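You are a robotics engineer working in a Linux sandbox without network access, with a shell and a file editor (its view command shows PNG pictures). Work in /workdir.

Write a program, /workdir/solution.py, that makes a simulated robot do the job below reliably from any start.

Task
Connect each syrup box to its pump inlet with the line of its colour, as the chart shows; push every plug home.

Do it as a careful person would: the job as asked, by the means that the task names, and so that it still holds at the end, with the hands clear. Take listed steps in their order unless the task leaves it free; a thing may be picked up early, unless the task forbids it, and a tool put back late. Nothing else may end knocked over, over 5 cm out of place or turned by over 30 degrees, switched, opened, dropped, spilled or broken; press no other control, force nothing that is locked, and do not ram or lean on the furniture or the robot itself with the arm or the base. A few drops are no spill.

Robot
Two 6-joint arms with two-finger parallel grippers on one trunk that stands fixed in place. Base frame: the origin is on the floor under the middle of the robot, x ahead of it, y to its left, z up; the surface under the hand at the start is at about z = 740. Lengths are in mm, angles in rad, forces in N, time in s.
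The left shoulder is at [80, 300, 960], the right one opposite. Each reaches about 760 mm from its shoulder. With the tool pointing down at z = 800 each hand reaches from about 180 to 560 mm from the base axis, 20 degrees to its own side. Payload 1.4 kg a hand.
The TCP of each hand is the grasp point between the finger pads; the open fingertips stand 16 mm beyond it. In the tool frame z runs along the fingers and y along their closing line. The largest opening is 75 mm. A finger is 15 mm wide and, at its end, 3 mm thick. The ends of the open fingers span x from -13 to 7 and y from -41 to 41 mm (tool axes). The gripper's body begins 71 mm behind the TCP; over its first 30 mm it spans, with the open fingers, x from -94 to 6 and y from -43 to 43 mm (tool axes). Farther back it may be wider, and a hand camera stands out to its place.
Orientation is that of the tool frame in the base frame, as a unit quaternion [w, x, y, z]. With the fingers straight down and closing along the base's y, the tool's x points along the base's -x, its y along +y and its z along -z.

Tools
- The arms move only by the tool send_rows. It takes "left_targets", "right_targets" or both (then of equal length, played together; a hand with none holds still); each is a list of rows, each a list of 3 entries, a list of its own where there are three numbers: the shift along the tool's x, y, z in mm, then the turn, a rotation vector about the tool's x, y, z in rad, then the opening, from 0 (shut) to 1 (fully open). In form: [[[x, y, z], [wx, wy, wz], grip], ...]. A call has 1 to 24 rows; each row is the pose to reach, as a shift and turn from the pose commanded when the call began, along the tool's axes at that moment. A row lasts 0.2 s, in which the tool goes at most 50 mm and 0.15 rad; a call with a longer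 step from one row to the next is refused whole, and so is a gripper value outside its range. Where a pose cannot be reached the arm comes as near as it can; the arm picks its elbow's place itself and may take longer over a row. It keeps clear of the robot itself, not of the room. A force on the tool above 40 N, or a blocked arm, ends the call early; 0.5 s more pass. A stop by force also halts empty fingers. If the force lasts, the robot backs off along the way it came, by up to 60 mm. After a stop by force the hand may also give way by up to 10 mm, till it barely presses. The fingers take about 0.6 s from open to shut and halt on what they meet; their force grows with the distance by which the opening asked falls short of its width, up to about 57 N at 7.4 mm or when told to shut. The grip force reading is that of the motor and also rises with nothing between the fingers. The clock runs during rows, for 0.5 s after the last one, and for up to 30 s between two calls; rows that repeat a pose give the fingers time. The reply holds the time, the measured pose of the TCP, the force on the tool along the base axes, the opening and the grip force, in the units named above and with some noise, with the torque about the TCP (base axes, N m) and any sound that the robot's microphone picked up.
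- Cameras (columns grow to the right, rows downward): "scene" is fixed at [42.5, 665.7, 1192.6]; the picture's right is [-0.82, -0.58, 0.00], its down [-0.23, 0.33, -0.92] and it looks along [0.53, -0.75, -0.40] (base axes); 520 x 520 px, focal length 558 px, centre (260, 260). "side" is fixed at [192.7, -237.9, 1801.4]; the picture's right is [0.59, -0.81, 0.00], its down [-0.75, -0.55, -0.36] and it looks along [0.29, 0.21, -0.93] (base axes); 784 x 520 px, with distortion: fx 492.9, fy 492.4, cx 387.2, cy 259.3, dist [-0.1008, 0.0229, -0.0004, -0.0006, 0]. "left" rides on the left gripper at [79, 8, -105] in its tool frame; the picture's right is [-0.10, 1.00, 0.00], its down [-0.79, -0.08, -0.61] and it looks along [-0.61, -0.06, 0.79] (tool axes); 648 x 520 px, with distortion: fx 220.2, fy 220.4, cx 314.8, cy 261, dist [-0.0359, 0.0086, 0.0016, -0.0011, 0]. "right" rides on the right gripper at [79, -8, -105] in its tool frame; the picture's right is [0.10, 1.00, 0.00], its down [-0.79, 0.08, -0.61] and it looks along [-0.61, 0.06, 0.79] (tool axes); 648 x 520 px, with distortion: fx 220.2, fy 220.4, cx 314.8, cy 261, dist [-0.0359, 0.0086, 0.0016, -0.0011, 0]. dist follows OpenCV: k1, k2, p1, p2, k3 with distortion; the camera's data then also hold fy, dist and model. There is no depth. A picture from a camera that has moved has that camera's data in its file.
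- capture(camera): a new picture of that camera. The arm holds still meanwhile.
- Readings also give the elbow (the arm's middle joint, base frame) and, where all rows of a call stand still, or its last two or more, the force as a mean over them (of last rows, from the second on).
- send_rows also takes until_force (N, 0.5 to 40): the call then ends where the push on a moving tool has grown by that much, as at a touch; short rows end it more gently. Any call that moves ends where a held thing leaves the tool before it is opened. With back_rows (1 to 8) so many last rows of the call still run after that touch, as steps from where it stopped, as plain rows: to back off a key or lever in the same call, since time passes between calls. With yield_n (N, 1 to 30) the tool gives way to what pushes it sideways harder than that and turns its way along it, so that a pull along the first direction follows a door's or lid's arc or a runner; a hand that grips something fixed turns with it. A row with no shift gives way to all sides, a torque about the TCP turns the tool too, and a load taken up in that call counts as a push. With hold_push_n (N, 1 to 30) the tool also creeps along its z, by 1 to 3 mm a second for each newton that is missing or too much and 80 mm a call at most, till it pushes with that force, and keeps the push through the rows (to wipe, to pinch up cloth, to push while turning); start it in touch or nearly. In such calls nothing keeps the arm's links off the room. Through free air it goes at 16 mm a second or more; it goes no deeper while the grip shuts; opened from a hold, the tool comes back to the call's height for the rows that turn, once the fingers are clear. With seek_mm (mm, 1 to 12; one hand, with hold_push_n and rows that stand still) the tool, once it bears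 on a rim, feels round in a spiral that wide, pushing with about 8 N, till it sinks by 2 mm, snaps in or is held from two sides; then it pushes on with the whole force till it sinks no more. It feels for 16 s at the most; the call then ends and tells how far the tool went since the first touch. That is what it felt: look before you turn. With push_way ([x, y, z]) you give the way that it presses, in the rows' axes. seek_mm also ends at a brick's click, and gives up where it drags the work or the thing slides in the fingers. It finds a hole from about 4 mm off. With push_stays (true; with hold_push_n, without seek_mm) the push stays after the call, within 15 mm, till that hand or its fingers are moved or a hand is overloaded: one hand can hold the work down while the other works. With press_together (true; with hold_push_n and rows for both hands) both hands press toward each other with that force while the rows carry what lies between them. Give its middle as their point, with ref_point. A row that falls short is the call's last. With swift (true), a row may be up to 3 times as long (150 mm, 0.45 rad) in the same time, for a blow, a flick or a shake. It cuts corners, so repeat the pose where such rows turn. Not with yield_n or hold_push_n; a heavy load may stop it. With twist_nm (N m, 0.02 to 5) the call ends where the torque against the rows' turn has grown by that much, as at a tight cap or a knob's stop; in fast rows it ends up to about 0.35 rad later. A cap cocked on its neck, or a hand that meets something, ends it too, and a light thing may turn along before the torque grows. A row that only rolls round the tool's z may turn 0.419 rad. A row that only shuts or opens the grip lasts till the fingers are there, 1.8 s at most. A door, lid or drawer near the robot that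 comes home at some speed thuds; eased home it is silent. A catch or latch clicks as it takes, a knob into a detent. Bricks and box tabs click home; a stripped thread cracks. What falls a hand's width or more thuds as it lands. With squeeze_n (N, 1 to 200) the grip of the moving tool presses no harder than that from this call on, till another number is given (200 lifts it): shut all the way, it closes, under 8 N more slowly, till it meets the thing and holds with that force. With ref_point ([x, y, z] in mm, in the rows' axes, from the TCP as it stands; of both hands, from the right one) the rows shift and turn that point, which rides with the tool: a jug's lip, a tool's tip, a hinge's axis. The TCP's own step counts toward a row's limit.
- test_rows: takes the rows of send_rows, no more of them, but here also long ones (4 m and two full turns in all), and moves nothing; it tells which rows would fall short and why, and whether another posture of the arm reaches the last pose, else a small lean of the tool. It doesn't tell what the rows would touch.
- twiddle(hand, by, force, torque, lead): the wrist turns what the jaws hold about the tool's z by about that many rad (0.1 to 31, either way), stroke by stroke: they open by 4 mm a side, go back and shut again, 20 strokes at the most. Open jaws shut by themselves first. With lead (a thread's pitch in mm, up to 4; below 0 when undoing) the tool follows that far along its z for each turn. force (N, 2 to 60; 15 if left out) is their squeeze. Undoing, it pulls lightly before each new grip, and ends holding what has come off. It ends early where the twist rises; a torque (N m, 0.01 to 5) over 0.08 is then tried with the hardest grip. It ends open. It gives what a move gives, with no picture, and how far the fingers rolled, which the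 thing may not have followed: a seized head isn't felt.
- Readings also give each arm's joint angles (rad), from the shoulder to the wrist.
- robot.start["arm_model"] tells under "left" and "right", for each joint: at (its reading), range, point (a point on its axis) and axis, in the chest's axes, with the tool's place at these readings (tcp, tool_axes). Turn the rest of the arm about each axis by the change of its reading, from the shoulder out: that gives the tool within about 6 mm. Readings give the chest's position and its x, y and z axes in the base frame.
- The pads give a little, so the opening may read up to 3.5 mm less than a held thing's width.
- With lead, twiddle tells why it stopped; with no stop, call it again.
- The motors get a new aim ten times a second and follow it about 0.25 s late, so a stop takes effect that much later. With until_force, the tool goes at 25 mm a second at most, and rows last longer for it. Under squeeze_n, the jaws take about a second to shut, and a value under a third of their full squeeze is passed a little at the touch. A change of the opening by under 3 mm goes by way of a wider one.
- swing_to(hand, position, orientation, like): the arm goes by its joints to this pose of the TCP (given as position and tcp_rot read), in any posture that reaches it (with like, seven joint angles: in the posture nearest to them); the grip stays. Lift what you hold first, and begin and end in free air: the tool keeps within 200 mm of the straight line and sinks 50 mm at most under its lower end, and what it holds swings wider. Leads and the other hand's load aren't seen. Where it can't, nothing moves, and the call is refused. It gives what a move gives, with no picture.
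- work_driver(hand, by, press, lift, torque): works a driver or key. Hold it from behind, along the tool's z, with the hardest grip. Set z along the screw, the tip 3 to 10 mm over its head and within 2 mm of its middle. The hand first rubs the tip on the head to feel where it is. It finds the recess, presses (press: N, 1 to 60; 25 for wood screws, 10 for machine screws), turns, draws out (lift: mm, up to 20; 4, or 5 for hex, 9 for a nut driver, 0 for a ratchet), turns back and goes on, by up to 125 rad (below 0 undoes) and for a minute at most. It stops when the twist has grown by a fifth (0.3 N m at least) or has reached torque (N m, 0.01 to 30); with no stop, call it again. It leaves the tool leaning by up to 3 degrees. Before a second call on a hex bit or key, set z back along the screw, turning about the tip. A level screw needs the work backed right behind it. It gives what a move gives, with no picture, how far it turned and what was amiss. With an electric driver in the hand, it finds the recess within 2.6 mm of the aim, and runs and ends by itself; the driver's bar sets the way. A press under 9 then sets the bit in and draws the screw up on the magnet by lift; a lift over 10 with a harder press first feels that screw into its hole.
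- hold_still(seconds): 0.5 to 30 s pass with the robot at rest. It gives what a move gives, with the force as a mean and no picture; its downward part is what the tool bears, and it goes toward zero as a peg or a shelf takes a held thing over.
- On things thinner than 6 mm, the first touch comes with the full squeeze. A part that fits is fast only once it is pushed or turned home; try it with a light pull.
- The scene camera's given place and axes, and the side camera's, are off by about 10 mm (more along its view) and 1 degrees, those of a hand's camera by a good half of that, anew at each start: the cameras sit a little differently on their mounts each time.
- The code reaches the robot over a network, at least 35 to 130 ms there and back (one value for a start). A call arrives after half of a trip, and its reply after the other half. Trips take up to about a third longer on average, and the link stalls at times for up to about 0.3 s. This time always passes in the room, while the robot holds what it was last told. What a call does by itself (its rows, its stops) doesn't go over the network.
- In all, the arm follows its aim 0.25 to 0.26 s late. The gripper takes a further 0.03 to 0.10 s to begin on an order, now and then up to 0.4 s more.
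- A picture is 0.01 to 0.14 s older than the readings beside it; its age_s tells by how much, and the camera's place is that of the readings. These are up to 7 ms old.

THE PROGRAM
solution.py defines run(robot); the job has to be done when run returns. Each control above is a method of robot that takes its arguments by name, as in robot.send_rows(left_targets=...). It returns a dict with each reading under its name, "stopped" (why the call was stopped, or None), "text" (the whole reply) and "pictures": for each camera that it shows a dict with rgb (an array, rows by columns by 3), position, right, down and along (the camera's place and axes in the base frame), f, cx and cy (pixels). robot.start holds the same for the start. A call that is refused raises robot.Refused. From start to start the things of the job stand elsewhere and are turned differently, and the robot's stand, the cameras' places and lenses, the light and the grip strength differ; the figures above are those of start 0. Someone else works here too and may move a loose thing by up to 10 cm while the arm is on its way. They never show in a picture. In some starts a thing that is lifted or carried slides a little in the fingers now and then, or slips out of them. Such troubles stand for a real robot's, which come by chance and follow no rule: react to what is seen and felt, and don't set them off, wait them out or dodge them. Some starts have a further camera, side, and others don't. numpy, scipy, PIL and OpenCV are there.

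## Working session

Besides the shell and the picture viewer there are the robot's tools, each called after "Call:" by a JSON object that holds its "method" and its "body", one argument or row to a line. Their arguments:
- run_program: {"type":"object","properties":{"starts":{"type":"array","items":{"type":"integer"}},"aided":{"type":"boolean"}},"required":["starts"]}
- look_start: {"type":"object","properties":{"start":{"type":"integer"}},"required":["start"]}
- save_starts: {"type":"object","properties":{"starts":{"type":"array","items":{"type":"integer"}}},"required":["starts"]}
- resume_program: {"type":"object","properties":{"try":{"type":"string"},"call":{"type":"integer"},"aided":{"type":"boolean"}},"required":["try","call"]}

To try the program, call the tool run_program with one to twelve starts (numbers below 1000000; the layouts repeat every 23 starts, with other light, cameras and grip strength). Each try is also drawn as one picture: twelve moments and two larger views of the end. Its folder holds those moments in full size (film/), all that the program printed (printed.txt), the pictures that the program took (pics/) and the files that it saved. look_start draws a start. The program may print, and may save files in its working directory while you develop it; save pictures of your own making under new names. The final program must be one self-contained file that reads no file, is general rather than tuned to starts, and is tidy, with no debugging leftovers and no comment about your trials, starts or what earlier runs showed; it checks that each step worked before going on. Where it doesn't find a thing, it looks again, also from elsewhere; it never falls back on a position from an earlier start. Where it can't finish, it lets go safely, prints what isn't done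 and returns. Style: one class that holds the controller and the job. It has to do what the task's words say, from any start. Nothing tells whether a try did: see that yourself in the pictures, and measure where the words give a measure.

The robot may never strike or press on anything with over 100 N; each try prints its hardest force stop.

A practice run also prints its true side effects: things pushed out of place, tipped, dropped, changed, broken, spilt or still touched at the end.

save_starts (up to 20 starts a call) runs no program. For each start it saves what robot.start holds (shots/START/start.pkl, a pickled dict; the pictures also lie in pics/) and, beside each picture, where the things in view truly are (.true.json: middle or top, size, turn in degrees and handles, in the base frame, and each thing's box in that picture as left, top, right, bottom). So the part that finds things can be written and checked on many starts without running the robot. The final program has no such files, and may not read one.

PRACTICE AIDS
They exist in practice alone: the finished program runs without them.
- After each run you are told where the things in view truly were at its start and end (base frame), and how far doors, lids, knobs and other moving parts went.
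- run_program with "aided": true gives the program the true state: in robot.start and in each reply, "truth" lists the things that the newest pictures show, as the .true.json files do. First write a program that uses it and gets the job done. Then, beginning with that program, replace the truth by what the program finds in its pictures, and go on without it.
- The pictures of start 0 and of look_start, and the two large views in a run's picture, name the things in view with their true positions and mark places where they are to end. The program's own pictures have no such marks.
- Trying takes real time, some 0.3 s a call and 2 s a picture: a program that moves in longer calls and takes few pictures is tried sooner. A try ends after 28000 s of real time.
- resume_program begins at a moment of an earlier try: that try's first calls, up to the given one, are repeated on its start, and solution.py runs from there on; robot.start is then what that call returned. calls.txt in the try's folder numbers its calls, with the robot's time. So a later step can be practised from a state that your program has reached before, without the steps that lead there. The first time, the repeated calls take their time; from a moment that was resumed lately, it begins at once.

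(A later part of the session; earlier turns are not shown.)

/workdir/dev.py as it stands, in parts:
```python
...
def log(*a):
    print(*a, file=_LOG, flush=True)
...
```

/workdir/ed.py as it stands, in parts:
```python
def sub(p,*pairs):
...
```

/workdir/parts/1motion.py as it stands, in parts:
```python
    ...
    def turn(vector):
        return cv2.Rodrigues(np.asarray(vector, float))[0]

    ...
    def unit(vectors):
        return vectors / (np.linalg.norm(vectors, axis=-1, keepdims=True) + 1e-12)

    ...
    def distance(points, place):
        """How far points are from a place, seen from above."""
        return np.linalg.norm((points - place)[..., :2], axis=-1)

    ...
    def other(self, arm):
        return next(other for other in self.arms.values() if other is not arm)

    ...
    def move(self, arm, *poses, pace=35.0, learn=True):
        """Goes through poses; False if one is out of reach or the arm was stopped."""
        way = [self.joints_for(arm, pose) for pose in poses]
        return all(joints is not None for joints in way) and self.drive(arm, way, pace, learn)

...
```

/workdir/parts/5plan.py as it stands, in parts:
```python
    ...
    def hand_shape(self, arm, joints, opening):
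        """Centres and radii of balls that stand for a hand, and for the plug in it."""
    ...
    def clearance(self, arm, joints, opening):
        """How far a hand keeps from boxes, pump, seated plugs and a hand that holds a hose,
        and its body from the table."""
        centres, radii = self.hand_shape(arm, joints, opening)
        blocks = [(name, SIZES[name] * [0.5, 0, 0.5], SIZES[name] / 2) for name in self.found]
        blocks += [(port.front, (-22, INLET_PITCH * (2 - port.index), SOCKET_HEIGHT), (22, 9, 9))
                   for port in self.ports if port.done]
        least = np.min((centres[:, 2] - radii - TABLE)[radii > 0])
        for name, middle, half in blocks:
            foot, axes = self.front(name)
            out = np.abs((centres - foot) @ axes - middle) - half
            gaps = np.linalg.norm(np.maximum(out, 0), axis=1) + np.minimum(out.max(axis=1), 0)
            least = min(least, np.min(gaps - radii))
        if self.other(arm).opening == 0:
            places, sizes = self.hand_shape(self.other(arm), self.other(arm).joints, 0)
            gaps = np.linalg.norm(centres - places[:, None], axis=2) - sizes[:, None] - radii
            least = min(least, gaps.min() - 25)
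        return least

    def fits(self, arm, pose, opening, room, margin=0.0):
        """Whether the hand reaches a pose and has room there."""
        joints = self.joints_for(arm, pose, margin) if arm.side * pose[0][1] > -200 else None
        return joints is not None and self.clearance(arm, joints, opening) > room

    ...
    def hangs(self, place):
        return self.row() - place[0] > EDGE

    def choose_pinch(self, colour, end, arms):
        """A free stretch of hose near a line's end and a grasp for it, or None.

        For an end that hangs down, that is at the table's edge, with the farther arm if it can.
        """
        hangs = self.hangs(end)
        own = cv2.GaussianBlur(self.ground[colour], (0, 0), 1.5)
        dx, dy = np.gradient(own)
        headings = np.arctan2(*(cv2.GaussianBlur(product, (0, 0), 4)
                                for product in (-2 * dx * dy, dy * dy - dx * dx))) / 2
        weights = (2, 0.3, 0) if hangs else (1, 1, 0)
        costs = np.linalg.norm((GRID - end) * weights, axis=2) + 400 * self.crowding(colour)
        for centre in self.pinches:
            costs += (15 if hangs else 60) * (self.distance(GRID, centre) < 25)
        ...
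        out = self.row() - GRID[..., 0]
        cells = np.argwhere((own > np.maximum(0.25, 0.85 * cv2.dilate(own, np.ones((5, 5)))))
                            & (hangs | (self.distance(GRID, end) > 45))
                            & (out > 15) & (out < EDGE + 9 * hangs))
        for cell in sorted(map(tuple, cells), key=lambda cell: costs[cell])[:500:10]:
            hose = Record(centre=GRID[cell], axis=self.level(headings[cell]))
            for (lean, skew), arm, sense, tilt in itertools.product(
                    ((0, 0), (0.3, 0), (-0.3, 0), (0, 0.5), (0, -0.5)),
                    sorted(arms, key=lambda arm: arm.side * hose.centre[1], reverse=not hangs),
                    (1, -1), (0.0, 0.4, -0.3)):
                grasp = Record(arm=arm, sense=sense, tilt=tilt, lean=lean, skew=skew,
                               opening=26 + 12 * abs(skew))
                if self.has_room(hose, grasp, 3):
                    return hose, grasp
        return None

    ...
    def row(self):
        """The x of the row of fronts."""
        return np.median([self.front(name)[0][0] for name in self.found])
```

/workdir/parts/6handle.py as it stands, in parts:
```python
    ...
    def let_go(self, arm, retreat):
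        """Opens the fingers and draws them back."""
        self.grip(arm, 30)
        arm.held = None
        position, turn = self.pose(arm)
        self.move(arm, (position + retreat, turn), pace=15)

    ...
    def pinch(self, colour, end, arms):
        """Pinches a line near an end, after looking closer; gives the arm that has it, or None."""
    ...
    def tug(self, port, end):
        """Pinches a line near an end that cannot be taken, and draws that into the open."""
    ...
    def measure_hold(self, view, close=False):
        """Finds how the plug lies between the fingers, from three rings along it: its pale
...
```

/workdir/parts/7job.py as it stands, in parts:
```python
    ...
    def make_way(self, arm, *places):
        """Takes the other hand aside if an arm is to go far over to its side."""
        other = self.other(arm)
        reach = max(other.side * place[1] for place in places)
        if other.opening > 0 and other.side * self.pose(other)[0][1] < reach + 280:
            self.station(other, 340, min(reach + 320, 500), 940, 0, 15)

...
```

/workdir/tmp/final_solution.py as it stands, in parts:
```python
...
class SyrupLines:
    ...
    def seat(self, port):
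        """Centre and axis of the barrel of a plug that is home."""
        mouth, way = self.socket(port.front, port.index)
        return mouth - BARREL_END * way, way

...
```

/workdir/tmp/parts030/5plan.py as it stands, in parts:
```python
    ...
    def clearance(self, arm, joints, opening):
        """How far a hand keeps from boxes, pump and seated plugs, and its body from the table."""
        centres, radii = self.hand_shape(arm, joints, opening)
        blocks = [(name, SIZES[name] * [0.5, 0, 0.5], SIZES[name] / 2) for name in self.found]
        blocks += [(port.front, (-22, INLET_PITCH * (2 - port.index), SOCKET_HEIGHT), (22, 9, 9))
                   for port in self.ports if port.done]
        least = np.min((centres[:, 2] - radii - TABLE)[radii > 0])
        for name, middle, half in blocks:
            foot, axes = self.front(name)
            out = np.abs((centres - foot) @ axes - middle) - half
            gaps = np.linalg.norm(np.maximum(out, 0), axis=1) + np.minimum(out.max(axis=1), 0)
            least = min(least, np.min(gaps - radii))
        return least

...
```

```bash
cd /workdir && cat parts/6handle.py
```

```text
    # ---------------------------------------------------------------- handling

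    def look_for(self, arm, plug):
        """Looks for a plug close by; gives the picture, and the plug as it lies now or None."""
        view = self.look(arm, search=True)
        self.map_table(view)
        near = [(seen.quality - np.linalg.norm(seen.centre - plug.centre) / 100, seen)
                for seen in self.find_plugs(view, plug.colour)
                if seen.quality > 0.75 and np.linalg.norm(seen.centre - plug.centre) < 130]
        barrel = self.project(view, plug.centre + np.outer(range(-12, 13, 4), plug.axis))
        log(' look_for', self.robot.n, self.sample(view.maps["white"], barrel).mean().round(2), [(p.centre - plug.centre, round(self.heading_of(p.axis) / DEG), round(p.quality, 2), round(p.fit, 2)) for _, p in near])
        if self.sample(view.maps["white"], barrel).mean() < 0.4:  # hidden or shaded, not gone
            near.append((0.85, plug))
        return view, max(near, key=lambda pair: pair[0])[1] if near else None

    def hover(self, plug, port, grasp):
        """Goes over a plug and looks at it; gives it as it lies now, and a grasp or None."""
        arm = grasp.arm
        for _ in range(3):
            arm.opening = grasp.opening
            if not self.travel(arm, self.grasp_pose(plug, grasp, HOVER)):
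                break
            view, plug = self.look_for(arm, plug)
            if plug and not self.has_room(plug, grasp, 0):
                grasp = self.choose_grasp(plug, port, [arm])
            if not (plug and grasp):
                break
            (here, turn), (there, wanted) = self.pose(arm), self.grasp_pose(plug, grasp, HOVER)
            if (np.linalg.norm(there - here) < 30
                    and np.linalg.norm(self.turn_of(turn.T @ wanted)) < 0.4):
                self.mind_hoses(view, plug, grasp)
                return plug, grasp
        return plug, None

    def mind_hoses(self, view, plug, grasp):
        """Narrows a grasp, or keeps it over the hoses, if any lie where the fingers come down.

        From under a hose that crosses its nozzle, the plug is to be drawn out backward.
        """
        lines = sum(view.loose[colour] for colour in COLOURS if colour != plug.colour)
        position, turn = self.grasp_pose(plug, grasp, 3)
        along = self.squared(plug, grasp)[1]
        asides = np.outer((1, -1), np.arange(10, grasp.opening / 2 + 5)).ravel()
        spots = (position + turn @ TIP + asides[:, None, None] * np.cross(Z, along)
                 + np.arange(-6, 9, 2)[:, None] * grasp.sense * along)
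        shares = self.sample(lines, self.project(view, spots)).mean(axis=1)
        free = np.abs(asides[shares > 0.2]).min(initial=99)
        if free < 99:
            grasp.opening = 26 + 17 * abs(grasp.skew)
        grasp.height = OVER_HOSES if free < 15 else ON_TABLE
        if free < 99: log('  hoses', free)
        over = plug.centre + np.mgrid[12:34:3, 0:36:3].T @ [plug.axis, Z]
        grasp.covered = self.sample(lines, self.project(view, over)).mean() > 0.05
        log('  cover', self.sample(lines, self.project(view, over)).mean().round(2))

    def clasp(self, plug, grasp):
        """Lowers the fingers round a plug; they stay shut only if they hold its barrel alone."""
        arm = grasp.arm
        rise = 11 * abs(np.sin(grasp.lean))
        for height in (grasp.height, OVER_HOSES + (grasp.height > 0) * 2):
            self.move(arm, self.grasp_pose(plug, grasp, height + rise), pace=6, learn=False)
            width = self.grip(arm, 0)
            log('  clasp', self.robot.n, G(grasp), height, (self.pose(arm)[0] - self.grasp_pose(plug, grasp, height + rise)[0]) @ self.turn(self.heading_of(plug.axis) * Z), 'width', width)
            if HELD_WIDTH[0] < width < HELD_WIDTH[1]:
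                position, turn = self.pose(arm)
                if height == ON_TABLE:
                    position[2] = TABLE + rise - (turn @ TIP)[2]
                centre, axis = self.squared(plug, grasp)
                arm.held = Record(colour=plug.colour, lay=plug,
                                  centre=(centre - position) @ turn * [1, 0, 1],
                                  axis=self.unit(axis @ turn * [1, 0, 1]))
                break
            self.grip(arm, grasp.opening)
            if width < HELD_WIDTH[0]:
                break

    def pick(self, plug, port, grasp):
        """Picks up a plug; gives the grasp that holds it, or None."""
        plug, grasp = self.hover(plug, port, grasp)
        if not grasp:
            return None
        arm, close = grasp.arm, self.grasp_pose(plug, grasp, 26)
        arm.opening = 3  # shut fingers come down between hanging hoses, and then part them
        if self.move(arm, close, pace=20) and np.linalg.norm(self.pose(arm)[0] - close[0]) < 16:
            self.grip(arm, grasp.opening)
            self.clasp(plug, grasp)
        else: log('  not lowered', self.pose(arm)[0] - close[0])
        rising = [self.grasp_pose(plug, grasp, height) for height in (8, 50)]
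        drawn = [(position - 25 * plug.axis, turn) for position, turn in rising]
        if arm.held and grasp.covered and all(self.fits(arm, pose, 17, 0) for pose in drawn):
            self.move(arm, *drawn, pace=12)
        else:
            self.move(arm, rising[-1], pace=18)
        return grasp if self.holds(arm) else None

    def holds(self, arm):
        return bool(arm.held) and self.reading[arm.name + "_opening"] > HELD_WIDTH[0]

    def let_go(self, arm, retreat):
        """Opens the fingers and draws them back."""
        self.grip(arm, 30)
        arm.held = None
        position, turn = self.pose(arm)
        self.move(arm, (position + retreat, turn), pace=15)

    def set_down(self, arm, port):
        """Lays what the hand holds on the table, if it can where it suits its port."""
        spot = self.choose_spot(arm, port) if self.holds(arm) else None
        log(' set_down', self.robot.n, spot and (spot.centre, round(self.heading_of(spot.axis) / DEG)), self.reading[arm.name + '_opening'])
        if spot:
            position, turn = self.held_pose(arm.held, spot.centre, spot.axis)
            self.travel(arm, (position + 35 * Z, turn))
            port.spots.append(spot.centre)
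        self.lower(arm)

    def lower(self, arm):
        """Lays what the hand holds straight down."""
        position, turn = self.pose(arm)
        lowest = min((turn @ TIP)[2], (turn @ arm.held.centre)[2] - BARREL_RADIUS)
        for height in (0, 15, 30):
            pose = np.r_[position[:2], TABLE + height - lowest], turn
            if self.reading[arm.name + "_opening"] > 2 and self.fits(arm, pose, 30, 2):
                self.move(arm, pose, pace=12, learn=False)
                break
        self.let_go(arm, 45 * Z)

    def pinch(self, colour, end, arms):
        """Pinches a line near an end, after looking closer; gives the arm that has it, or None."""
        last = np.zeros(3)
        for looks in range(4):
            hose, grasp = self.choose_pinch(colour, end, arms) or (None, None)
            log('  pinch', self.robot.n, hose and (hose.centre, round(self.heading_of(grasp.sense * hose.axis) / DEG), grasp.arm.name, grasp.tilt, grasp.lean, grasp.skew))
            if not hose:
                break
            arm, settled, last = grasp.arm, self.distance(hose.centre, last) < 30, hose.centre
            self.make_way(arm, last)
            arms, arm.opening = [arm], grasp.opening
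            if not self.travel(arm, self.grasp_pose(hose, grasp, HOVER)):
                break
            if settled or looks == 3:
                self.pinches.append(last)
                way = [self.grasp_pose(hose, grasp, height) for height in (30, ON_TABLE)]
                if self.move(arm, *way, pace=12, learn=False) and self.grip(arm, 0) > 2:
                    log('  width', self.reading[arm.name + '_opening'])
                    return arm
                return self.let_go(arm, 55 * Z)
            view = self.look(arm)
            self.map_table(view)
            self.ground = {line: self.hoses(view, line) * (self.distance(GRID, last) < 90)
                           for line in COLOURS}
        self.pinches.append(last)
        return None

    def tug(self, port, end):
        """Pinches a line near an end that cannot be taken, and draws that into the open."""
        log('TUG', self.robot.n, port.colour, end)
        arm = self.pinch(port.colour, end, self.arms.values())
        if arm and self.hangs(end):
            self.haul_up(arm, port.colour)
        elif arm:
            here, middle = self.pose(arm)[0], self.row() - 130
            beyond_end = self.distance(here, end) > 130 or abs(middle - end[0]) < 45
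            x, y, _ = here + 60 * beyond_end * self.unit(here - end) + (middle - end[0]) * X
            self.draw(arm, np.clip(x, middle - 70, middle + 60), y, 24)
            self.let_go(arm, 55 * Z)

    def haul_up(self, arm, colour):
        """Brings a hanging end onto the table hand over hand; let go, it would spring back."""
        second, y = self.other(arm), self.pose(arm)[0][1]
        aside = arm.side if arm.side * y < 60 else -arm.side
        self.draw(arm, self.row() - 100, y + 240 * aside, 150)
        if aside == arm.side:
            view = self.look_from(second, self.row() - 160, second.side * y + 150, 925, -20, 10)
            self.ground = {line: self.hoses(view, line) for line in COLOURS}
            self.pinch(colour, np.array([self.row() - EDGE - 20, y, TABLE]), [second])
        self.let_go(arm, 55 * Z)
        if second.opening == 0:
            self.station(arm, *APART)
            self.draw(second, self.row() - 120, y + 240 * second.side, 130, -0.7 * second.side)
            self.let_go(second, 55 * Z)

    def draw(self, arm, x, y, lift, yaw=0.0):
        """Lifts a pinched hose and lays it down at a place, or as near to it as it follows.

        The higher the hand goes, the more it leans toward its shoulder.
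        """
        self.make_way(arm, (x, y))
        start, turn = self.pose(arm)
        goal = np.array([x, y, start[2]])
        for share, height in ((0, 20), (0.4, lift), (1, lift), (1, 15)):
            here, corner = self.pose(arm)[0], start + share * (goal - start) + height * Z
            for place in np.linspace(here, corner, int(np.linalg.norm(corner - here) / 20) + 2)[1:]:
                turned = self.turn(yaw * Z * self.distance(place, start) / 250) @ turn
                hinge = self.unit(np.cross(place - arm.points[0], Z))
                leans = max(place[2] - start[2] - 60, 0) / 250 + np.arange(0, 0.8, 0.1)
                poses = ((place, self.turn(lean * hinge) @ turned) for lean in leans)
                pose = next((pose for pose in poses if self.fits(arm, pose, 26, -3)), None)
                if not (pose and self.move(arm, pose, pace=20, learn=False)
                        and np.linalg.norm(self.pose(arm)[0] - place) < 15):
                    log('  held back', place - start, pose and self.pose(arm)[0] - place)
                    break

    def measure_hold(self, view, close=False):
        """Finds how the plug lies between the fingers, from three rings along it: its pale
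        ferrule, its barrel's rear face of deep colour, and the front rim before the socket."""
        held, (position, turn) = view.arm.held, view.tool
        axis, middle = self.unit(held.axis * [1, 0, 1]), held.centre * [1, 0, 1]
        frame = np.array([axis, Y, np.cross(axis, Y)])
        shifts = np.moveaxis(np.mgrid[-18:13:3.0, -4.8:4.9:0.4, -12:12.1:0.4], 0, 3)

        def ring(name, along, span, *radii):
            angles = np.linspace(-span, span, span // 7 + 2) * DEG
            spokes = (np.outer(np.cos(angles), frame[2]) + np.outer(np.sin(angles), Y)) @ turn.T
            centres = position + (middle + along * axis + shifts @ frame) @ turn.T
            return np.array([self.sample(view.maps[name], self.project(
                view, centres + radius * spokes[:, None, None, None])) for radius in radii])

        hose, metal, beyond = ring("pale", FERRULE_END - 2, 90, 1.7, 3.8, 6.0)
        ferrule = np.tanh((metal - np.maximum(hose, beyond)) / 0.9).mean(axis=0) / 2
        inner, outer = ring("pale", -BARREL_END, 145, 7.9, 9.3)
        rear = np.tanh((outer - inner) / 0.9).mean(axis=0) - np.abs(shifts) @ [0.015, 0.02, 0.005]
        rims = ring("grey", BARREL_END, 49, 8.0, 9.6)
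        inner, outer = rims / (np.percentile(rims[1, ..., 8:-8, 8:-8], 95) + 1)
        front = (np.tanh((outer - inner) / 0.4) - 4 * np.clip(inner - 0.5, 0, 1)).mean(axis=0)
        sight, options = (view.arm.camera[0] - middle) @ frame.T, []
        for cells in np.mgrid[-12:13, -24:29].reshape(2, -1).T:  # from rear face to front rim
            slant = 0.4 * np.r_[0, cells]
            hidden = slant[2] < 4 + 2 * BARREL_END * sight[2] / sight[0]
            scores = rear + np.roll(ferrule, np.round(0.467 * cells).astype(int), (1, 2))
            scores += (0.4 if close else 0.15) * (0.1 if hidden else np.roll(front, -cells, (1, 2)))
            options.append((scores.max() - np.abs(slant) @ [0, 0.02, 0.01],
                            shifts.reshape(-1, 3)[scores.argmax()], slant))
        _, shift, slant = max(options, key=lambda option: option[0])
        log('  hold', self.robot.n, shift, slant[1:], _.round(2))
        held.centre = middle + (shift + slant / 2) @ frame
        held.axis = self.unit(2 * BARREL_END * axis + slant @ frame)

    def tip_offset(self, arm, port):
        """How deep the held plug's tip is in a port, and how far aside and above."""
        position, turn = self.pose(arm)
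        tip = position + turn @ (arm.held.centre + NOZZLE_END * arm.held.axis)
        return (tip - self.socket(port.front, port.index)[0]) @ self.front(port.front)[1]

    def present(self, arm, port):
        """Holds the plug before its port, or beside it if that is hidden, and measures both."""
        arm.strain = np.zeros(6)
        for aside in (0, 70 * arm.side, -70 * arm.side):
            pose = self.port_pose(arm.held, port, 45, (aside, 10 + abs(aside) / 2))
            if not (self.travel(arm, pose) and self.holds(arm)):
                return False
            self.loosen(port.front, 2, 0.02)
            view = self.look(arm, search=True)
            log(' present', self.robot.n, port.front in view.seen, self.state[self.slots[port.front]], H(self, arm))
            if port.front in view.seen:
                self.measure_hold(view)
                return self.serves(arm, port, arm.held) and (
                    abs(self.tip_offset(arm, port)[1]) < 35
                    or self.travel(arm, self.port_pose(arm.held, port, 45, (0, 10))))
        return False

    def line_up(self, arm, port, run_up):
        """Brings the plug's tip close before its port, looking as it goes.

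        Gives False if the port is lost from sight or a caught line holds the hand back.
        """
        if not self.move(arm, self.port_pose(arm.held, port, 20), pace=20):
            return False
        for gap, gain, tolerance in ((11, 0.85, 4.0), (5, 0.55, 1.5)):
            for _ in range(4):
                if not self.land(arm, self.port_pose(arm.held, port, gap, AIM), run_up, gain):
                    return False
                astray = np.linalg.norm(self.tip_offset(arm, port)[1:] - AIM)
                if astray < tolerance:
                    break
                log('  astray', self.tip_offset(arm, port).round())
            if astray > tolerance + 4:
                return False
            self.loosen(port.front, 0.5, 0.005)
            view = self.look(arm)
            log('  gap', gap, self.robot.n, port.front in view.seen, self.tip_offset(arm, port), arm.strain * 1000)
        self.measure_hold(view, close=True)
        return port.front in view.seen and self.holds(arm) and self.serves(arm, port, arm.held)

    def touch(self, arm, port, offset, run_up):
        """Runs the plug's tip against a socket, and so learns how far off the plug is held."""
        for _ in range(4):
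            if not self.land(arm, self.port_pose(arm.held, port, -OVERRUN, offset), run_up, 0):
                return False
            depth = self.tip_offset(arm, port)[0]
            log('  peck', self.robot.n, offset, self.tip_offset(arm, port))
            sight = arm.held.centre - arm.camera[0]
            arm.held.centre = arm.held.centre - depth * sight / (sight @ arm.held.axis)
            if -2 < depth < OVERRUN - 1.7:
                break
        return self.holds(arm)

    def bear(self, arm, port, offset, force):
        """Pushes the held plug along its port with a force; gives its tip's offset then."""
        pose = self.port_pose(arm.held, port, -self.tip_offset(arm, port)[0], offset)
        self.press(arm, pose, arm.held.centre + NOZZLE_END * arm.held.axis,
                   force * self.socket(port.front, port.index)[1])
        log('   F', force, self.tip_offset(arm, port), self.reading[arm.name + '_force'], self.snapped)
        return self.tip_offset(arm, port)

    def push(self, arm, port, offset, entered=False):
        """Pushes harder and harder till the plug snaps home; False if it would not go in."""
        depths, self.snapped = [self.tip_offset(arm, port)[0]], False
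        forces = [*LIGHT_PUSHES, *HARD_PUSHES]
        while forces and len(depths) < 16 and self.holds(arm) and not self.snapped:
            if forces[0] in HARD_PUSHES and not entered:
                break
            depth, *aside = self.bear(arm, port, offset, forces[0])
            depths.append(depth)
            if forces[0] in HARD_PUSHES and depth < 4:
                break
            entered = entered or depth - depths[1] > 3.1
            offset = aside + np.clip(offset - aside, -2.5, 2.5)
            if depth - depths[-2] < 3.5:
                forces.pop(0)
        self.relax(arm)
        port.done = self.snapped
        return entered or port.done

    def sticks(self, arm, port):
        """Whether the held plug withstands a light pull."""
        before = self.tip_offset(arm, port)
        after = self.bear(arm, port, before[1:], -2.5)
        self.relax(arm)
        return before[0] - after[0] < 4.5

    def leave(self, arm, port):
        """Lets go of a plug in its port; a box may have slid back under the push."""
        port.filled = True
        self.follow(port, self.tip_offset(arm, port)[0] - NOZZLE_END + BARREL_END)
        self.let_go(arm, 30 * Z - 12 * self.socket(port.front, port.index)[1])

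    def follow(self, port, slide):
        if port.front != "pump":
            way = self.socket(port.front)[1]
            self.state[self.slots[port.front]][:2] += max(slide, 0) * way[:2]
            self.loosen(port.front, 5, 0.08)

    def plug_in(self, arm, port):
        """Feels for the socket with the held plug and pushes it in, or else draws it back."""
        if not self.present(arm, port):
            return
        run_up = self.run_up(arm, self.port_pose(arm.held, port, 0),
                             arm.held.centre + NOZZLE_END * arm.held.axis,
                             self.socket(port.front, port.index)[1])
        lined_up, drift = False, np.zeros(2)
        for count, wanted in enumerate(AIM + PECKS, 1):
            offset = wanted - lined_up * drift
            if not ((lined_up or self.line_up(arm, port, run_up))
                    and self.touch(arm, port, offset, run_up)):
                break
            drift[0] = 0.7 * np.clip(self.tip_offset(arm, port)[1] - offset[0], -8, 8)
            gave_way = self.push(arm, port, offset)
            depth = self.tip_offset(arm, port)[0]
            if port.done or gave_way and self.sticks(arm, port) or not self.holds(arm):
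                return self.leave(arm, port)
            lined_up = not gave_way and count % 5 > 0 and abs(drift[0]) < 3
            if gave_way:
                self.follow(port, depth)
                if not self.present(arm, port):
                    break
        self.move(arm, self.port_pose(arm.held, port, 45), pace=12)

    def pull_out(self, arm, port):
        """Draws a plug that has not latched out of its port; False if the front came along."""
        self.move(arm, self.port_pose(arm.held, port, 16), pace=6)
        self.loosen(port.front, 10, 0.05)
        seen = port.front in self.look(arm, search=True).seen
        log('  pull_out', self.robot.n, seen, self.tip_offset(arm, port), self.state[self.slots[port.front]])
        return seen and self.tip_offset(arm, port)[0] < -4

    def push_home(self, port):
        """Takes hold of a plug that sticks in its port, and pushes it home.

        If it will not go, a hose may be caught under it: then it is laid down to begin anew.
        """
        arm = max(self.arms.values(), key=lambda arm: arm.side * self.seat(port)[0][1])
        held = self.ideal_hold(port.colour)
        log('HANDLE', self.robot.n, self.reading['clock'], port.colour, port.front, 'push_home')
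        self.make_way(arm, self.seat(port)[0])
        arm.opening = 32
        if not self.travel(arm, self.port_pose(held, port, 15, (0, 45))):
            return
        self.loosen(port.front, 2, 0.02)
        plug = self.plug_at(self.look(arm), port)
        log('  at', plug.fit, plug.centre - self.seat(port)[0])
        position, turn = self.held_pose(held, plug.centre - 3 * plug.axis, self.seat(port)[1])
        port.filled, over = plug.fit > SEEN, (position + 25 * Z, turn)
        if not (port.filled and self.move(arm, over, (position, turn), pace=10)):
            return
        if HELD_WIDTH[0] < self.grip(arm, 0) < HELD_WIDTH[1] + 1:
            arm.held, held.lay = held, plug
            self.push(arm, port, self.tip_offset(arm, port)[1:], entered=True)
            port.pushes += 1
            port.filled = port.done or port.pushes % 2 == 0 or not self.pull_out(arm, port)
        if port.filled:
            self.let_go(arm, 30 * Z - 12 * plug.axis)
        else:
            self.set_down(arm, port)
```

```bash
cd /workdir && cat parts/7job.py; cat mk.sh e9.py e15.py final.py
```

```text
    # --------------------------------------------------------------------- job

    def station(self, arm, x, y, z, heading, tilt):
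        """Goes to a place over the table; y and heading (in degrees) count toward its side."""
        return self.travel(arm, (np.array([x, arm.side * y, z], float),
                                 self.attitude(arm.side * heading * DEG, tilt * DEG)))

    def make_way(self, arm, *places):
        """Takes the other hand aside if an arm is to go far over to its side."""
        other = self.other(arm)
        reach = max(other.side * place[1] for place in places)
        if other.opening > 0 and other.side * self.pose(other)[0][1] < reach + 280:
            self.station(other, 340, min(reach + 320, 500), 940, 0, 15)

    def look_from(self, arm, *place):
        if self.station(arm, *place) and arm.opening < 75:
            self.grip(arm, 75)
        view = self.look(arm, search=True)
        self.map_table(view)
        return view

    def survey(self):
        """Calibrates the cameras, finds boxes and pump, and reads the chart."""
        for arm in self.arms.values():
            self.rest(arm)
            self.station(arm, *APART)
        for arm in self.arms.values():
            for place in SURVEY:
                if self.calibrate_mount(self.snap(arm)):
                    break
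                self.station(arm, *place)
        for attempt, places in enumerate((SURVEY, FARTHER_OUT, SURVEY)):
            for arm in self.arms.values():
                for place in places:
                    self.look_from(arm, *place)
                if "pump" in self.found:
                    x, y, _ = self.front("pump")[0]
                    self.look_from(arm, x - 80, 230, 830, 0, 38)
                    if not self.inlets():
                        aside = max(arm.side * (y - 80), 40) + 50 * attempt
                        self.read_chart(self.look_from(arm, x - 50, aside, 1090, 0, 60))
                self.station(arm, *APART)
            if self.inlets() and len(self.found) == len(FRONTS):
                break
        for colour, inlet in (self.inlets() or {}).items():
            self.ports += [Record(colour=colour, front=front, index=index, done=False,
                                  filled=False, missed=0, tries=0, guesses=0, pushes=0, spots=[])
                           for front, index in ((colour, 2), ("pump", inlet))
                           if colour in self.found]

    def check_port(self, views, port):
        """Notes whether a plug sticks in a port; one that is seen to be gone is to do again."""
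        centre = self.seat(port)[0]
        fits = [self.plug_at(view, port).fit for view in views
                if port.front in view.seen and np.linalg.norm(centre - view.eye) < 520
                and self.in_sight(view, self.plug_corners(*self.seat(port)), view.hand).all()]
        if fits:
            port.filled = max(fits) > SEEN
            port.missed = port.missed + 1 if port.done and max(fits) < 0.12 else 0
            if port.missed: log('  missed', port.colour, port.front, fits)
            if port.missed > 1:
                port.done = False

    def scan(self, outlook):
        """Looks over the table with both hands; gives each loose plug with its port."""
        views = [self.look_from(arm, self.row() + outlook[0], *outlook[1:])
                 for arm in sorted(self.arms.values(), key=lambda arm: self.pose(arm)[0][2])]
        for port in self.ports:
            self.check_port(views, port)
        pairs = []
        for colour in COLOURS:
            self.ground[colour] = np.max([self.hoses(view, colour) * (
                view.arm.side * GRID[..., 1] > -80) for view in views], axis=0)
            ports = [port for port in self.ports
                     if port.colour == colour and not (port.done or port.filled)]
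            if not ports:
                continue
            seen = [plug for view in views for plug in self.find_plugs(view, colour)]
            plugs = []
            for plug in sorted(seen, key=lambda plug: plug.distance / 2000 - plug.quality):
                if plug.quality > LIKELY and all(
                        np.linalg.norm(plug.centre - other.centre) > 25 for other in plugs):
                    plugs.append(plug)
            plugs = plugs[:len(ports)]
            order = min(itertools.permutations(ports), key=lambda order: sum(
                (plug.centre[1] - self.seat(port)[0][1]) ** 2 for plug, port in zip(plugs, order)))
            pairs += zip(plugs, order)
        return pairs

    def rank(self, plug, port, grasp, others):
        """How late a plug should be taken.

        First come plugs that other lines might push off the table or against a front, or drag
        under the plugs in the pump. Else the work goes from the pump outward: a line's box end
        drags its pump end under the others, and a connected line hangs before the inner boxes.
        """
        out = self.row() - plug.centre[0]
        at_edge = np.clip((out - 160) / 50, 0, 1)
        cost = (5 * self.on_grid(self.crowding(plug.colour), plug.centre - 8 * plug.axis)[0]
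                + 6 * max(1.2 - plug.quality, 0) - 1.5 * (out < 80))
        if grasp and grasp.direct:
            for before, aside, _ in (self.seat(port)[0] - other.centre for other, _ in others):
                cost += (abs(aside) < 65) * np.interp(before, (50, 110), (8, 0))
        ys = {name: self.front(name)[0][1] for name in self.found}
        ends = [plug] + [other for other, _ in others if other.colour == plug.colour]
        at_pump = np.clip((235 - abs(ends[-1].centre[1] - ys["pump"])) / 10, 0, 15)
        if port.front == "pump":
            cost += min(grasp.cost, 1.0) if grasp else 3.0
            return cost - max(5 * at_edge, at_pump - 7)
        low, high = sorted((ys[port.front], ys["pump"]))
        cost += 2 + (grasp.cost if grasp else 4.5) - 1.5 * at_edge - 6 * (out > EDGE - 5)
        cost += 5 * any(low < ys[its.front] < high for _, its in others)
        return cost + 8 if len(ends) > 1 else cost - bool(grasp) * at_pump

    def choose(self, pairs):
        """The plug to take next, with its port and its grasp; with none, its line is tugged."""
        options = []
        for plug, port in pairs:
            setbacks = self.setbacks(plug)
            if setbacks > 6:
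                continue
            hanging = plug.quality < SURE and self.hangs(plug.centre)
            arms = [] if hanging or setbacks in (3, 5) else self.arms.values()
            grasp = self.choose_grasp(plug, port, arms)
            others = [(other, its) for other, its in pairs if other is not plug]
            cost = self.rank(plug, port, grasp, others) + 1.5 * port.tries + 2 * setbacks
            log('   ?', plug.colour, port.front, plug.centre.round(), round(self.heading_of(plug.axis) / DEG), round(plug.quality, 2), G(grasp), round(cost, 1))
            options.append((cost, plug, port, grasp))
        return min(options, key=lambda option: option[0])[1:] if options else None

    def handle(self, plug, port, grasp):
        """Takes a plug and pushes it home, or else brings it where it is easier to take."""
        if not grasp:
            self.failed.append((plug.centre, None))
            return self.tug(port, plug.centre)
        arm, way = grasp.arm, (grasp.arm.name, grasp.sense)
        log('HANDLE', self.robot.n, self.reading['clock'], plug.colour, port.front, G(grasp))
        self.make_way(arm, plug.centre, self.seat(port)[0])
        grasp = self.pick(plug, port, grasp)
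        if not grasp: log(' PICK FAILED')
        if not (grasp and grasp.direct):
            self.failed.append((plug.centre, way))
        if grasp:
            arm.leash = min(LEAST_LAG + 5 * port.tries, MOST_LAG)
            port.tries += 1 if grasp.direct else 0.3
            if grasp.direct:
                self.plug_in(arm, port)
                log(' DONE' if port.done else ' INSERT FAILED', self.robot.n)
        if arm.held:
            self.set_down(arm, port)

    def fish(self, port, pairs):
        """Tugs at a line whose plug for a port is not found, far from its other end."""
        port.tries += 1
        line = GRID[(cv2.GaussianBlur(self.ground[port.colour], (0, 0), 1.5) > 0.5)
                    & (GRID[..., 0] < self.row())]
        others = [self.seat(other)[0] for other in self.ports
                  if other.colour == port.colour and other is not port]
        others += [plug.centre for plug, other in pairs
                   if other.colour == port.colour and other is not port]
        if len(line):
            self.tug(port, line[np.linalg.norm(line - others[-1], axis=1).argmax()])

    def work(self):
        """Looks and acts by turns; where there is nothing to take, it looks from elsewhere."""
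        idle = 0
        while self.reading["clock"] < TIME_LIMIT and idle < 8 * len(OUTLOOKS):
            pairs = self.scan(OUTLOOKS[idle % len(OUTLOOKS)])
            left = [port for port in self.ports if not port.done and port.pushes < 4]
            if not left and not any(port.missed for port in self.ports):
                return
            stuck = [port for port in left if port.filled and port.tries < 8]
            choice = None if stuck else self.choose(pairs)
            idle = 0 if stuck or choice else idle + 1
            if stuck:
                stuck[0].tries += 1
                self.push_home(stuck[0])
            elif choice:
                plug, port, grasp = choice
                port.guesses += plug.quality < SURE
                if plug.quality < SURE and port.guesses % 4 == 0:
                    self.fish(port, pairs)
                else:
                    self.handle(plug, port, grasp)
            elif left and idle % len(OUTLOOKS) == 1 and idle > 1:
                self.fish(min(left, key=lambda port: port.tries), pairs)

    def finish(self):
        """Lets go, takes the hands clear and tells what is not done."""
        for arm in self.arms.values():
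            if arm.held:
                self.lower(arm)
            elif arm.opening == 0:
                self.let_go(arm, 45 * Z)
            if self.pose(arm)[0][2] < TABLE + 150:
                self.station(arm, *APART)
        missing = [f"{name} front not found" for name in FRONTS if name not in self.found]
        if not self.inlets():
            missing.append("chart not read")
        missing += [f"{port.colour} line not home in the {port.front} socket"
                    for port in self.ports if not port.done]
        print("Not done: " + "; ".join(missing) if missing else "Every plug snapped home.")

    def run(self):
        try:
            self.survey()
            log((self.state[26:].reshape(6,3)*[1,1,57.3]).round().tolist(), self.inlets())
            self.work()
        except (self.robot.Refused, ValueError, LookupError, cv2.error) as error:
            log(traceback.format_exc())
            print(f"Stopped early: {error}")
        self.finish()
#!/bin/bash
cd /workdir; cat parts/*.py dev.py $1 > solution.py; python3 -m py_compile solution.py
def run(robot):
    global TIME_LIMIT
    TIME_LIMIT=1500
    r=Rec(robot); j=r.job=SyrupLines(r)
    try: j.run()
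    except Exception: log(traceback.format_exc())
    log('END',j.reading['clock'],[(p.colour,p.front) for p in j.ports if not p.done])
RUN,CALL,SPAN='030_start6924',555,200
def run(robot):
    r,j=restore(robot,RUN,CALL)
    shots=[]
    def shot():
        for c in ('scene',):
            cv2.imwrite('shot_%02d_%s.png'%(len(shots),c),np.asarray(robot.capture(camera=c)['pictures'][c]['rgb'])[:,:,::-1])
        shots.append(1)
    def wrap(f):
        def g(*a,**k):
            x=f(*a,**k); shot(); return x
        return g
    for k in ('draw','let_go','pinch'): setattr(j,k,wrap(getattr(j,k)))
    try:
        global TIME_LIMIT
        TIME_LIMIT=j.reading['clock']+SPAN
        j.work()
    except Exception: log(traceback.format_exc())
    log('END',j.reading['clock'],[(p.colour,p.front) for p in j.ports if not p.done])
import glob,re
src=''.join(open(f).read() for f in sorted(glob.glob('/workdir/parts/*.py')))
out=[l for l in src.split('\n') if not re.search(r'(^\s*|: )log\(',l)]
text='\n'.join(out).rstrip()+'\n\n\ndef run(robot):\n    SyrupLines(robot).run()\n'
assert not re.search(r'(?<![.\w])(log|G|H)\(|robot\.n\b|traceback',text)
compile(text,'solution.py','exec')
open('/workdir/tmp/final_solution.py','w').write(text)
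print(len(text.split('\n')),'lines; long:',[(i+1,len(l)) for i,l in enumerate(text.split('\n')) if len(l)>100])
```

```bash
cd /workdir && cp -r parts tmp/parts034 && cat ed.py && cat > /tmp/p.py <<'EOF'
import sys; sys.path.insert(0,'/workdir')
from ed import sub
sub('5plan.py',
'''        """How far a hand keeps from boxes, pump, seated plugs and a hand that holds a hose,
        and its body from the table."""
''','''        """How far a hand keeps from boxes, pump and seated plugs, and its body from the table."""
''',
'''        if self.other(arm).opening == 0:
            places, sizes = self.hand_shape(self.other(arm), self.other(arm).joints, 0)
            gaps = np.linalg.norm(centres - places[:, None], axis=2) - sizes[:, None] - radii
            least = min(least, gaps.min() - 25)
''','',
'''        """A free stretch of hose near a line's end and a grasp for it, or None.

        For an end that hangs down, that is at the table's edge, with the farther arm if it can.
        """
''','''        """A free stretch of hose near a line's end and a grasp for it, or None.

        For an end that hangs down, that is at the table's edge.
        """
''',
'''sorted(arms, key=lambda arm: arm.side * hose.centre[1], reverse=not hangs),''','''sorted(arms, key=lambda arm: -arm.side * hose.centre[1]),''')
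sub('7job.py','''if other.opening > 0 and other.side''','''if other.side''')
sub('6handle.py',
'''    def pinch(self, colour, end, arms):''','''    def pinch(self, colour, end):''',
'''        last = np.zeros(3)
        for looks''','''        arms, last = self.arms.values(), np.zeros(3)
        for looks''',
('    def tug(self, port, end):','    def measure_hold('),
'''    def tug(self, port, end):
        """Pinches a line near an end that cannot be taken, and draws that into the open.

        An end that hangs over the table's edge is lifted and swung round over the table.
        """
        log('TUG', self.robot.n, port.colour, end)
        arm = self.pinch(port.colour, end)
        if not arm:
            return
        here, middle = self.pose(arm)[0], self.row() - 130
        if self.hangs(end):
            mate = next(self.seat(other)[0] for other in self.ports
                        if other.colour == port.colour and other is not port)
            side, y = np.sign(self.seat(port)[0][1] - mate[1]), here[1]
            self.draw(arm, (middle + 30, y, 230, 0), (middle + 30, y + 30 * side, 230, -2 * side),
                      (middle - 20, y + 100 * side, 15, -1.6 * side))
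        else:
            beyond_end = self.distance(here, end) > 130 or abs(middle - end[0]) < 45
            x, y, _ = here + 60 * beyond_end * self.unit(here - end) + (middle - end[0]) * X
            self.draw(arm, (np.clip(x, middle - 70, middle + 60), y, 20, 0))
        self.let_go(arm, 55 * Z)

    def draw(self, arm, *corners):
        """Takes a pinched hose toward each corner (x, y, lift and yaw), as far as it follows.

        The higher the hand goes, the more it leans toward its shoulder.
        """
        self.make_way(arm, *corners)
        (x, y, low), turn = self.pose(arm)
        reached = np.array([x, y, 0, 0])
        for corner in ((x, y, 20, 0), *corners):
            count = int(np.linalg.norm((corner - reached) * [1, 1, 1, 80]) / 20) + 2
            for step in np.linspace(reached, corner, count)[1:]:
                place, turned = step[:3] + low * Z, self.turn(step[3] * Z) @ turn
                hinge = self.unit(np.cross(place - arm.points[0], Z))
                leans = max(step[2] - 60, 0) / 250 + np.arange(0, 0.8, 0.1)
                poses = ((place, self.turn(lean * hinge) @ turned) for lean in leans)
                pose = next((pose for pose in poses if self.fits(arm, pose, 26, -3)), None)
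                if not (pose and self.move(arm, pose, pace=20, learn=False)
                        and np.linalg.norm(self.pose(arm)[0] - place) < 15):
                    log('  held back', step, pose and self.pose(arm)[0] - place)
                    break
                reached = step
            log('  corner', reached); self.corner()

''')
EOF
python3 /tmp/p.py; grep -n "def measure_hold" -A3 parts/6handle.py; cat dev.py | head -120; cat t_mock.py
```

```text
def sub(p,*pairs):
    p='/workdir/parts/'+p; s=open(p).read()
    for a,b in zip(pairs[::2],pairs[1::2]):
        if isinstance(a,tuple):
            i=s.index(a[0]); k=s.index(a[1],i) if a[1] else len(s); s=s[:i]+b+s[k:]
        else:
            assert s.count(a)==1,(s.count(a),a); s=s.replace(a,b)
    open(p,'w').write(s)
199:    def measure_hold(self, view, close=False):
200-        """Finds how the plug lies between the fingers, from three rings along it: its pale
201-        ferrule, its barrel's rear face of deep colour, and the front rim before the socket."""
202-        held, (position, turn) = view.arm.held, view.tool


# ======================= development harness =======================
import pickle, time, traceback
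np.set_printoptions(precision=2, suppress=True, linewidth=220)
_LOG = open("log.txt", "w")
def log(*a):
    print(*a, file=_LOG, flush=True)
class Rec:
    def __init__(s, robot):
        s.r = robot; s.start = robot.start; s.Refused = robot.Refused; s.n = 0; s.truth = robot.start.get("truth"); s.job = None
        s.f = open("calls.pkl", "wb"); pickle.dump(robot.start, s.f)
    def __getattr__(s, k):
        fn = getattr(s.r, k)
        def g(**kw):
            try: r = fn(**kw)
            except s.Refused as e:
                log("REFUSED", k, e); raise
            s.n += 1
            if r.get("truth"): s.truth = r["truth"]
            if r.get("stopped"): log("#%d STOPPED" % s.n, r["stopped"])
            for line in r["text"].split("\n"):
                if not line.startswith(("clock", "left_", "right_", "chest", "taken", "left joints", "right joints", "truth", "stops so far", "stopped in")): log("#%d   ~" % s.n, line[:200])
            d = {a: b for a, b in r.items() if a not in ("pictures", "text", "left", "right", "scene", "side")}
            if k == "capture":
                p = dict(r["pictures"][kw["camera"]]); p["rgb"] = cv2.imencode(".png", p["rgb"])[1]; d["pic"] = p
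                d["job"] = pickle.dumps({a: b for a, b in vars(s.job).items() if a not in ("robot", "views", "ground") and not callable(b)})
            pickle.dump((s.n, k, kw, d), s.f); s.f.flush()
            return r
        return g
def restore(robot, run, n):
    import glob
    f = open(glob.glob('/workdir/runs/%s/calls.pkl' % run)[0], 'rb'); start = pickle.load(f)
    while True:
        m, k, kw, d = pickle.load(f)
        if m == n: break
    r = Rec(robot); r.start = start; r.n = n
    r.f = open("calls.pkl", "wb"); pickle.dump(start, r.f)
    j = r.job = SyrupLines(r); vars(j).update(pickle.loads(d['job']))
    return r, j
def tr(r, name):
    return [(t['centre'], t.get('yaw'), t.get('tilt')) for t in (r.truth or []) if t['name'].startswith(name)]
def G(g):
    return g and "%s lean%d sk%d o%d %s %.1f" % ((g.arm.name, g.sense, round(g.tilt / DEG)), round(g.lean / DEG), round(g.skew / DEG), g.opening, "direct" if g.direct else "relay", g.cost)
def H(j, arm):
    P, R = j.pose(arm); h = arm.held; c = P + R @ (h.centre + 2 * h.axis); a = R @ h.axis
    o = "held %s %.1f" % (h.centre, np.degrees(np.arctan2(h.axis[2], -h.axis[0])))
    T = tr(j.robot, h.colour + " plug")
    if T:
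        t = min(T, key=lambda t: np.linalg.norm(t[0] - c)); o += " true-est %s yaw %s/%.1f tilt %s/%.1f" % (t[0] - c, t[1], np.degrees(np.arctan2(a[1], a[0])), t[2], np.degrees(np.arccos(a[2])))
    return o
from replay import *
import time
from scipy.spatial.transform import Rotation
def mock(run,a,b):
    start,C=calls(run); j,vr=view_at(start,C,b); j,arm=at(start,C,a,j); vl=j.look(arm,True); j,_=at(start,C,b,j)
    V={v.arm.name:v for v in (vl,vr)}
    for v in V.values(): j.map_table(v)
    j.ports=[S.Record(colour=c,front=f,index=i,done=False,tries=0,filled=False,missed=0,pushes=0,spots=[]) for c,k in dict(red=2, yellow=3, blue=0, orange=1, green=4).items() for f,i in((c,2),('pump',k))]
    j.ground={}; j.failed=[]; j.chart=np.eye(5)[[2,3,0,1,4]]
    def look(arm,search=False): v=V[arm.name]; v.seen=set(S.FRONTS); return v
    j.look=look; r=j.robot; r.k=0
    def send_rows(**kw):
        h=[k for k in kw if k.endswith('targets')][0][:-8]; arm=j.arms[h]; rows=kw[h+'_targets']; o,A=j.forward(arm,arm.aim)[:2]
        P=np.array([[0,0,0]]+[x[0] for x in rows]); assert np.linalg.norm(np.diff(P,axis=0),axis=1).max()<50
        P,R=o+A@rows[-1][0],A@j.turn(rows[-1][1]); q=j.inverse(arm,(P,R),arm.aim)[0]; r.n+=1
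        q=arm.joints if kw.get('hold_push_n') else np.clip(arm.joints,q-arm.lead[1],q-arm.lead[0]); P,R=j.forward(arm,q)[:2]; x,y,z,w=Rotation.from_matrix(R).as_quat()
        if kw.get('hold_push_n'): r.k+=1
        return {'clock':j.reading['clock']+.2*len(rows)+.6,'stopped':None,'text':'','heard':'snap' if kw.get('hold_push_n') and r.k%2==0 else None,h+'_position':P,h+'_tcp_rot':[w,x,y,z],h+'_joint angles':np.insert(q,2,0),h+'_opening':max(16.5,rows[-1][2]*75)}
    r.send_rows=send_rows; r.swing_to=lambda **kw:{'stopped':None,'text':'','heard':None}; j.measure_hold=lambda *a,**k:None
    return j
if __name__=='__main__':
    for s in [15,3]:
        j=mock('011_start%d'%s,14,24); t=time.time()
        pairs=j.scan(S.OUTLOOKS[0]); c=j.choose(pairs); print('T',time.time()-t); 
        t0=j.touch; j.touch=lambda *a:t0(*a) or True
        S.log=lambda *a: a[0].strip() in('peck','F') or print(*a)
        j.handle(*c); print('T',time.time()-t); j.scan(S.OUTLOOKS[0])
        p,port=pairs[7]; j.handle(p,port,None); print('T',time.time()-t); j.scan(S.OUTLOOKS[1]); j.fish(pairs[0][1],pairs[1:]);j.scan(S.OUTLOOKS[2])
        p,port=pairs[2]; g=j.choose_grasp(p,port,j.arms.values()); g=j.pick(p,port,g); t=time.time(); j.set_down(g.arm,port); print('T',time.time()-t)
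        S.SEEN=-1; j.push_home(port); S.SEEN=.36
        for pl in S.FARTHER_OUT+[(495,40,1090,0,60),(445,140,1090,0,60)]: print([j.station(a,*pl) for a in j.arms.values()],end='')
        j.finish()
```

```bash
cd /workdir && echo "SyrupLines.corner = lambda s: None" >> dev.py && sed -i "s/    for k in ('draw','let_go','pinch'): setattr/    j.corner=shot\n    for k in ('let_go',): setattr/" e15.py && sed -i "1s/.*/RUN,CALL,SPAN='030_start6924',555,120/" e15.py && ./mk.sh e15.py && cat shots.py
```

```text
from replay import *
d=glob.glob('runs/'+sys.argv[1])[0]
fs=sorted(glob.glob(d+'/shot_*_scene.png'))
a,b,c,e=map(int,sys.argv[2:6]) if len(sys.argv)>2 else (0,520,0,520)
mont([cv2.imread(f)[a:b,c:e].copy() for f in fs],'tmp/a.jpg',4,480/(e-c))
```

Call:
{"method": "resume_program", "body": {
  "try": "030_start6924",
  "call": 555
}}

```text
start 6924: the program ran to its end; ended at 1002 s after 105 calls; force stops 0; side effects: syrup line blue is still touched; picture: runs/035_start6924/film.png
truly, at the start (base frame, mm): red line middle [416.0, 26.0, 744.0]; red plug middle [420.0, 324.0, 749.0], turned 165.0 degrees; red plug middle [383.0, -270.0, 749.0], turned -17.0 degrees; yellow line middle [496.0, 115.0, 744.0]; yellow plug middle [492.0, 418.0, 749.0], turned 1.0 degrees; yellow plug middle [498.0, -186.0, 749.0], turned -180.0 degrees; blue line middle [331.0, 138.0, 744.0]; blue plug middle [324.0, 440.0, 749.0], turned 9.0 degrees; blue plug middle [338.0, -164.0, 749.0], turned 4.0 degrees; orange line middle [433.0, 233.0, 744.0]; orange plug middle [417.0, 535.0, 749.0], turned 3.0 degrees; orange plug middle [446.0, -69.0, 749.0], turned -178.0 degrees; green line middle [421.0, 135.0, 747.0]; green plug middle [398.0, 429.0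, 749.0], turned 170.0 degrees; green plug middle [528.0, -144.0, 749.0], turned 18.0 degrees; ginger syrup box middle [617.0, -295.0, 807.0], turned -91.0 degrees
truly, at the end (base frame, mm): red line middle [415.0, 279.0, 766.0]; red plug middle [533.0, 485.0, 785.0], turned -90.0 degrees; red plug middle [533.0, 162.0, 785.0], turned 91.0 degrees; yellow line middle [388.0, 216.0, 758.0]; yellow plug middle [533.0, 360.0, 785.0], turned -88.0 degrees; yellow plug middle [533.0, 116.0, 785.0], turned 91.0 degrees; blue line middle [381.0, 66.0, 776.0]; blue plug middle [533.0, 254.0, 785.0], turned -89.0 degrees; blue plug middle [276.0, -18.0, 606.0], turned 143.0 degrees; orange line middle [416.0, 17.0, 775.0]; orange plug middle [533.0, 208.0, 785.0], turned -90.0 degrees; orange plug middle [533.0, -160.0, 785.0], turned -90.0 degrees; green line middle [456.0, -49.0, 776.0]; green plug middle [533.0, 71.0, 785.0], turned -97.0 degrees; green plug middle [532.0, -293.0, 785.0], turned 87.0 degrees; tonic syrup box middle [620.0, -35.0, 807.0], turned -90.0 degrees
```

```bash
cd /workdir && cat runs/035*/log.txt | cut -c1-200; python3 shots.py '035*'
```

```text
TUG 571 blue [270. -96. 740.]
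  pinch 571 (array([286., 154., 740.]), -36, 'left', 0.0, 0, 0)
  pinch 573 (array([286., 154., 740.]), -22, 'left', 0.0, 0, 0)
  width 4.5
  corner [290.32 160.4   20.     0.  ]
  held back [411.3  160.4  197.69   0.  ] [-10.38   2.5  -16.57]
  corner [400.31 160.4  181.54   0.  ]
  held back [418.64 143.73 208.46   1.11] [ -8.04   1.88 -12.86]
  corner [414.97 147.07 203.08   0.89]
  corner [383.3  60.4  15.    1.6]
TUG 620 blue [ 272. -138.  740.]
  pinch 620 (array([286.,  70., 740.]), -37, 'left', 0.0, 0, 0)
  pinch 622 (array([286.,  76., 740.]), 0, 'left', 0.0, 0, 0)
  width 3.8
  corner [290.88  79.68  20.     0.  ]
  held back [389.36  79.68 165.38   0.  ] [ -6.55   8.03 -11.  ]
  corner [378.42  79.68 149.23   0.  ]
  held back [400.3   67.68 181.54   0.8 ] [ -4.83   8.25 -12.33]
  corner [394.83  70.68 173.46   0.6 ]
  held back [384.3  -11.22  30.85   1.5 ] None
  corner [385.47  -2.12  46.69   1.4 ]
END 1001.9 [('blue', 'blue')]
```

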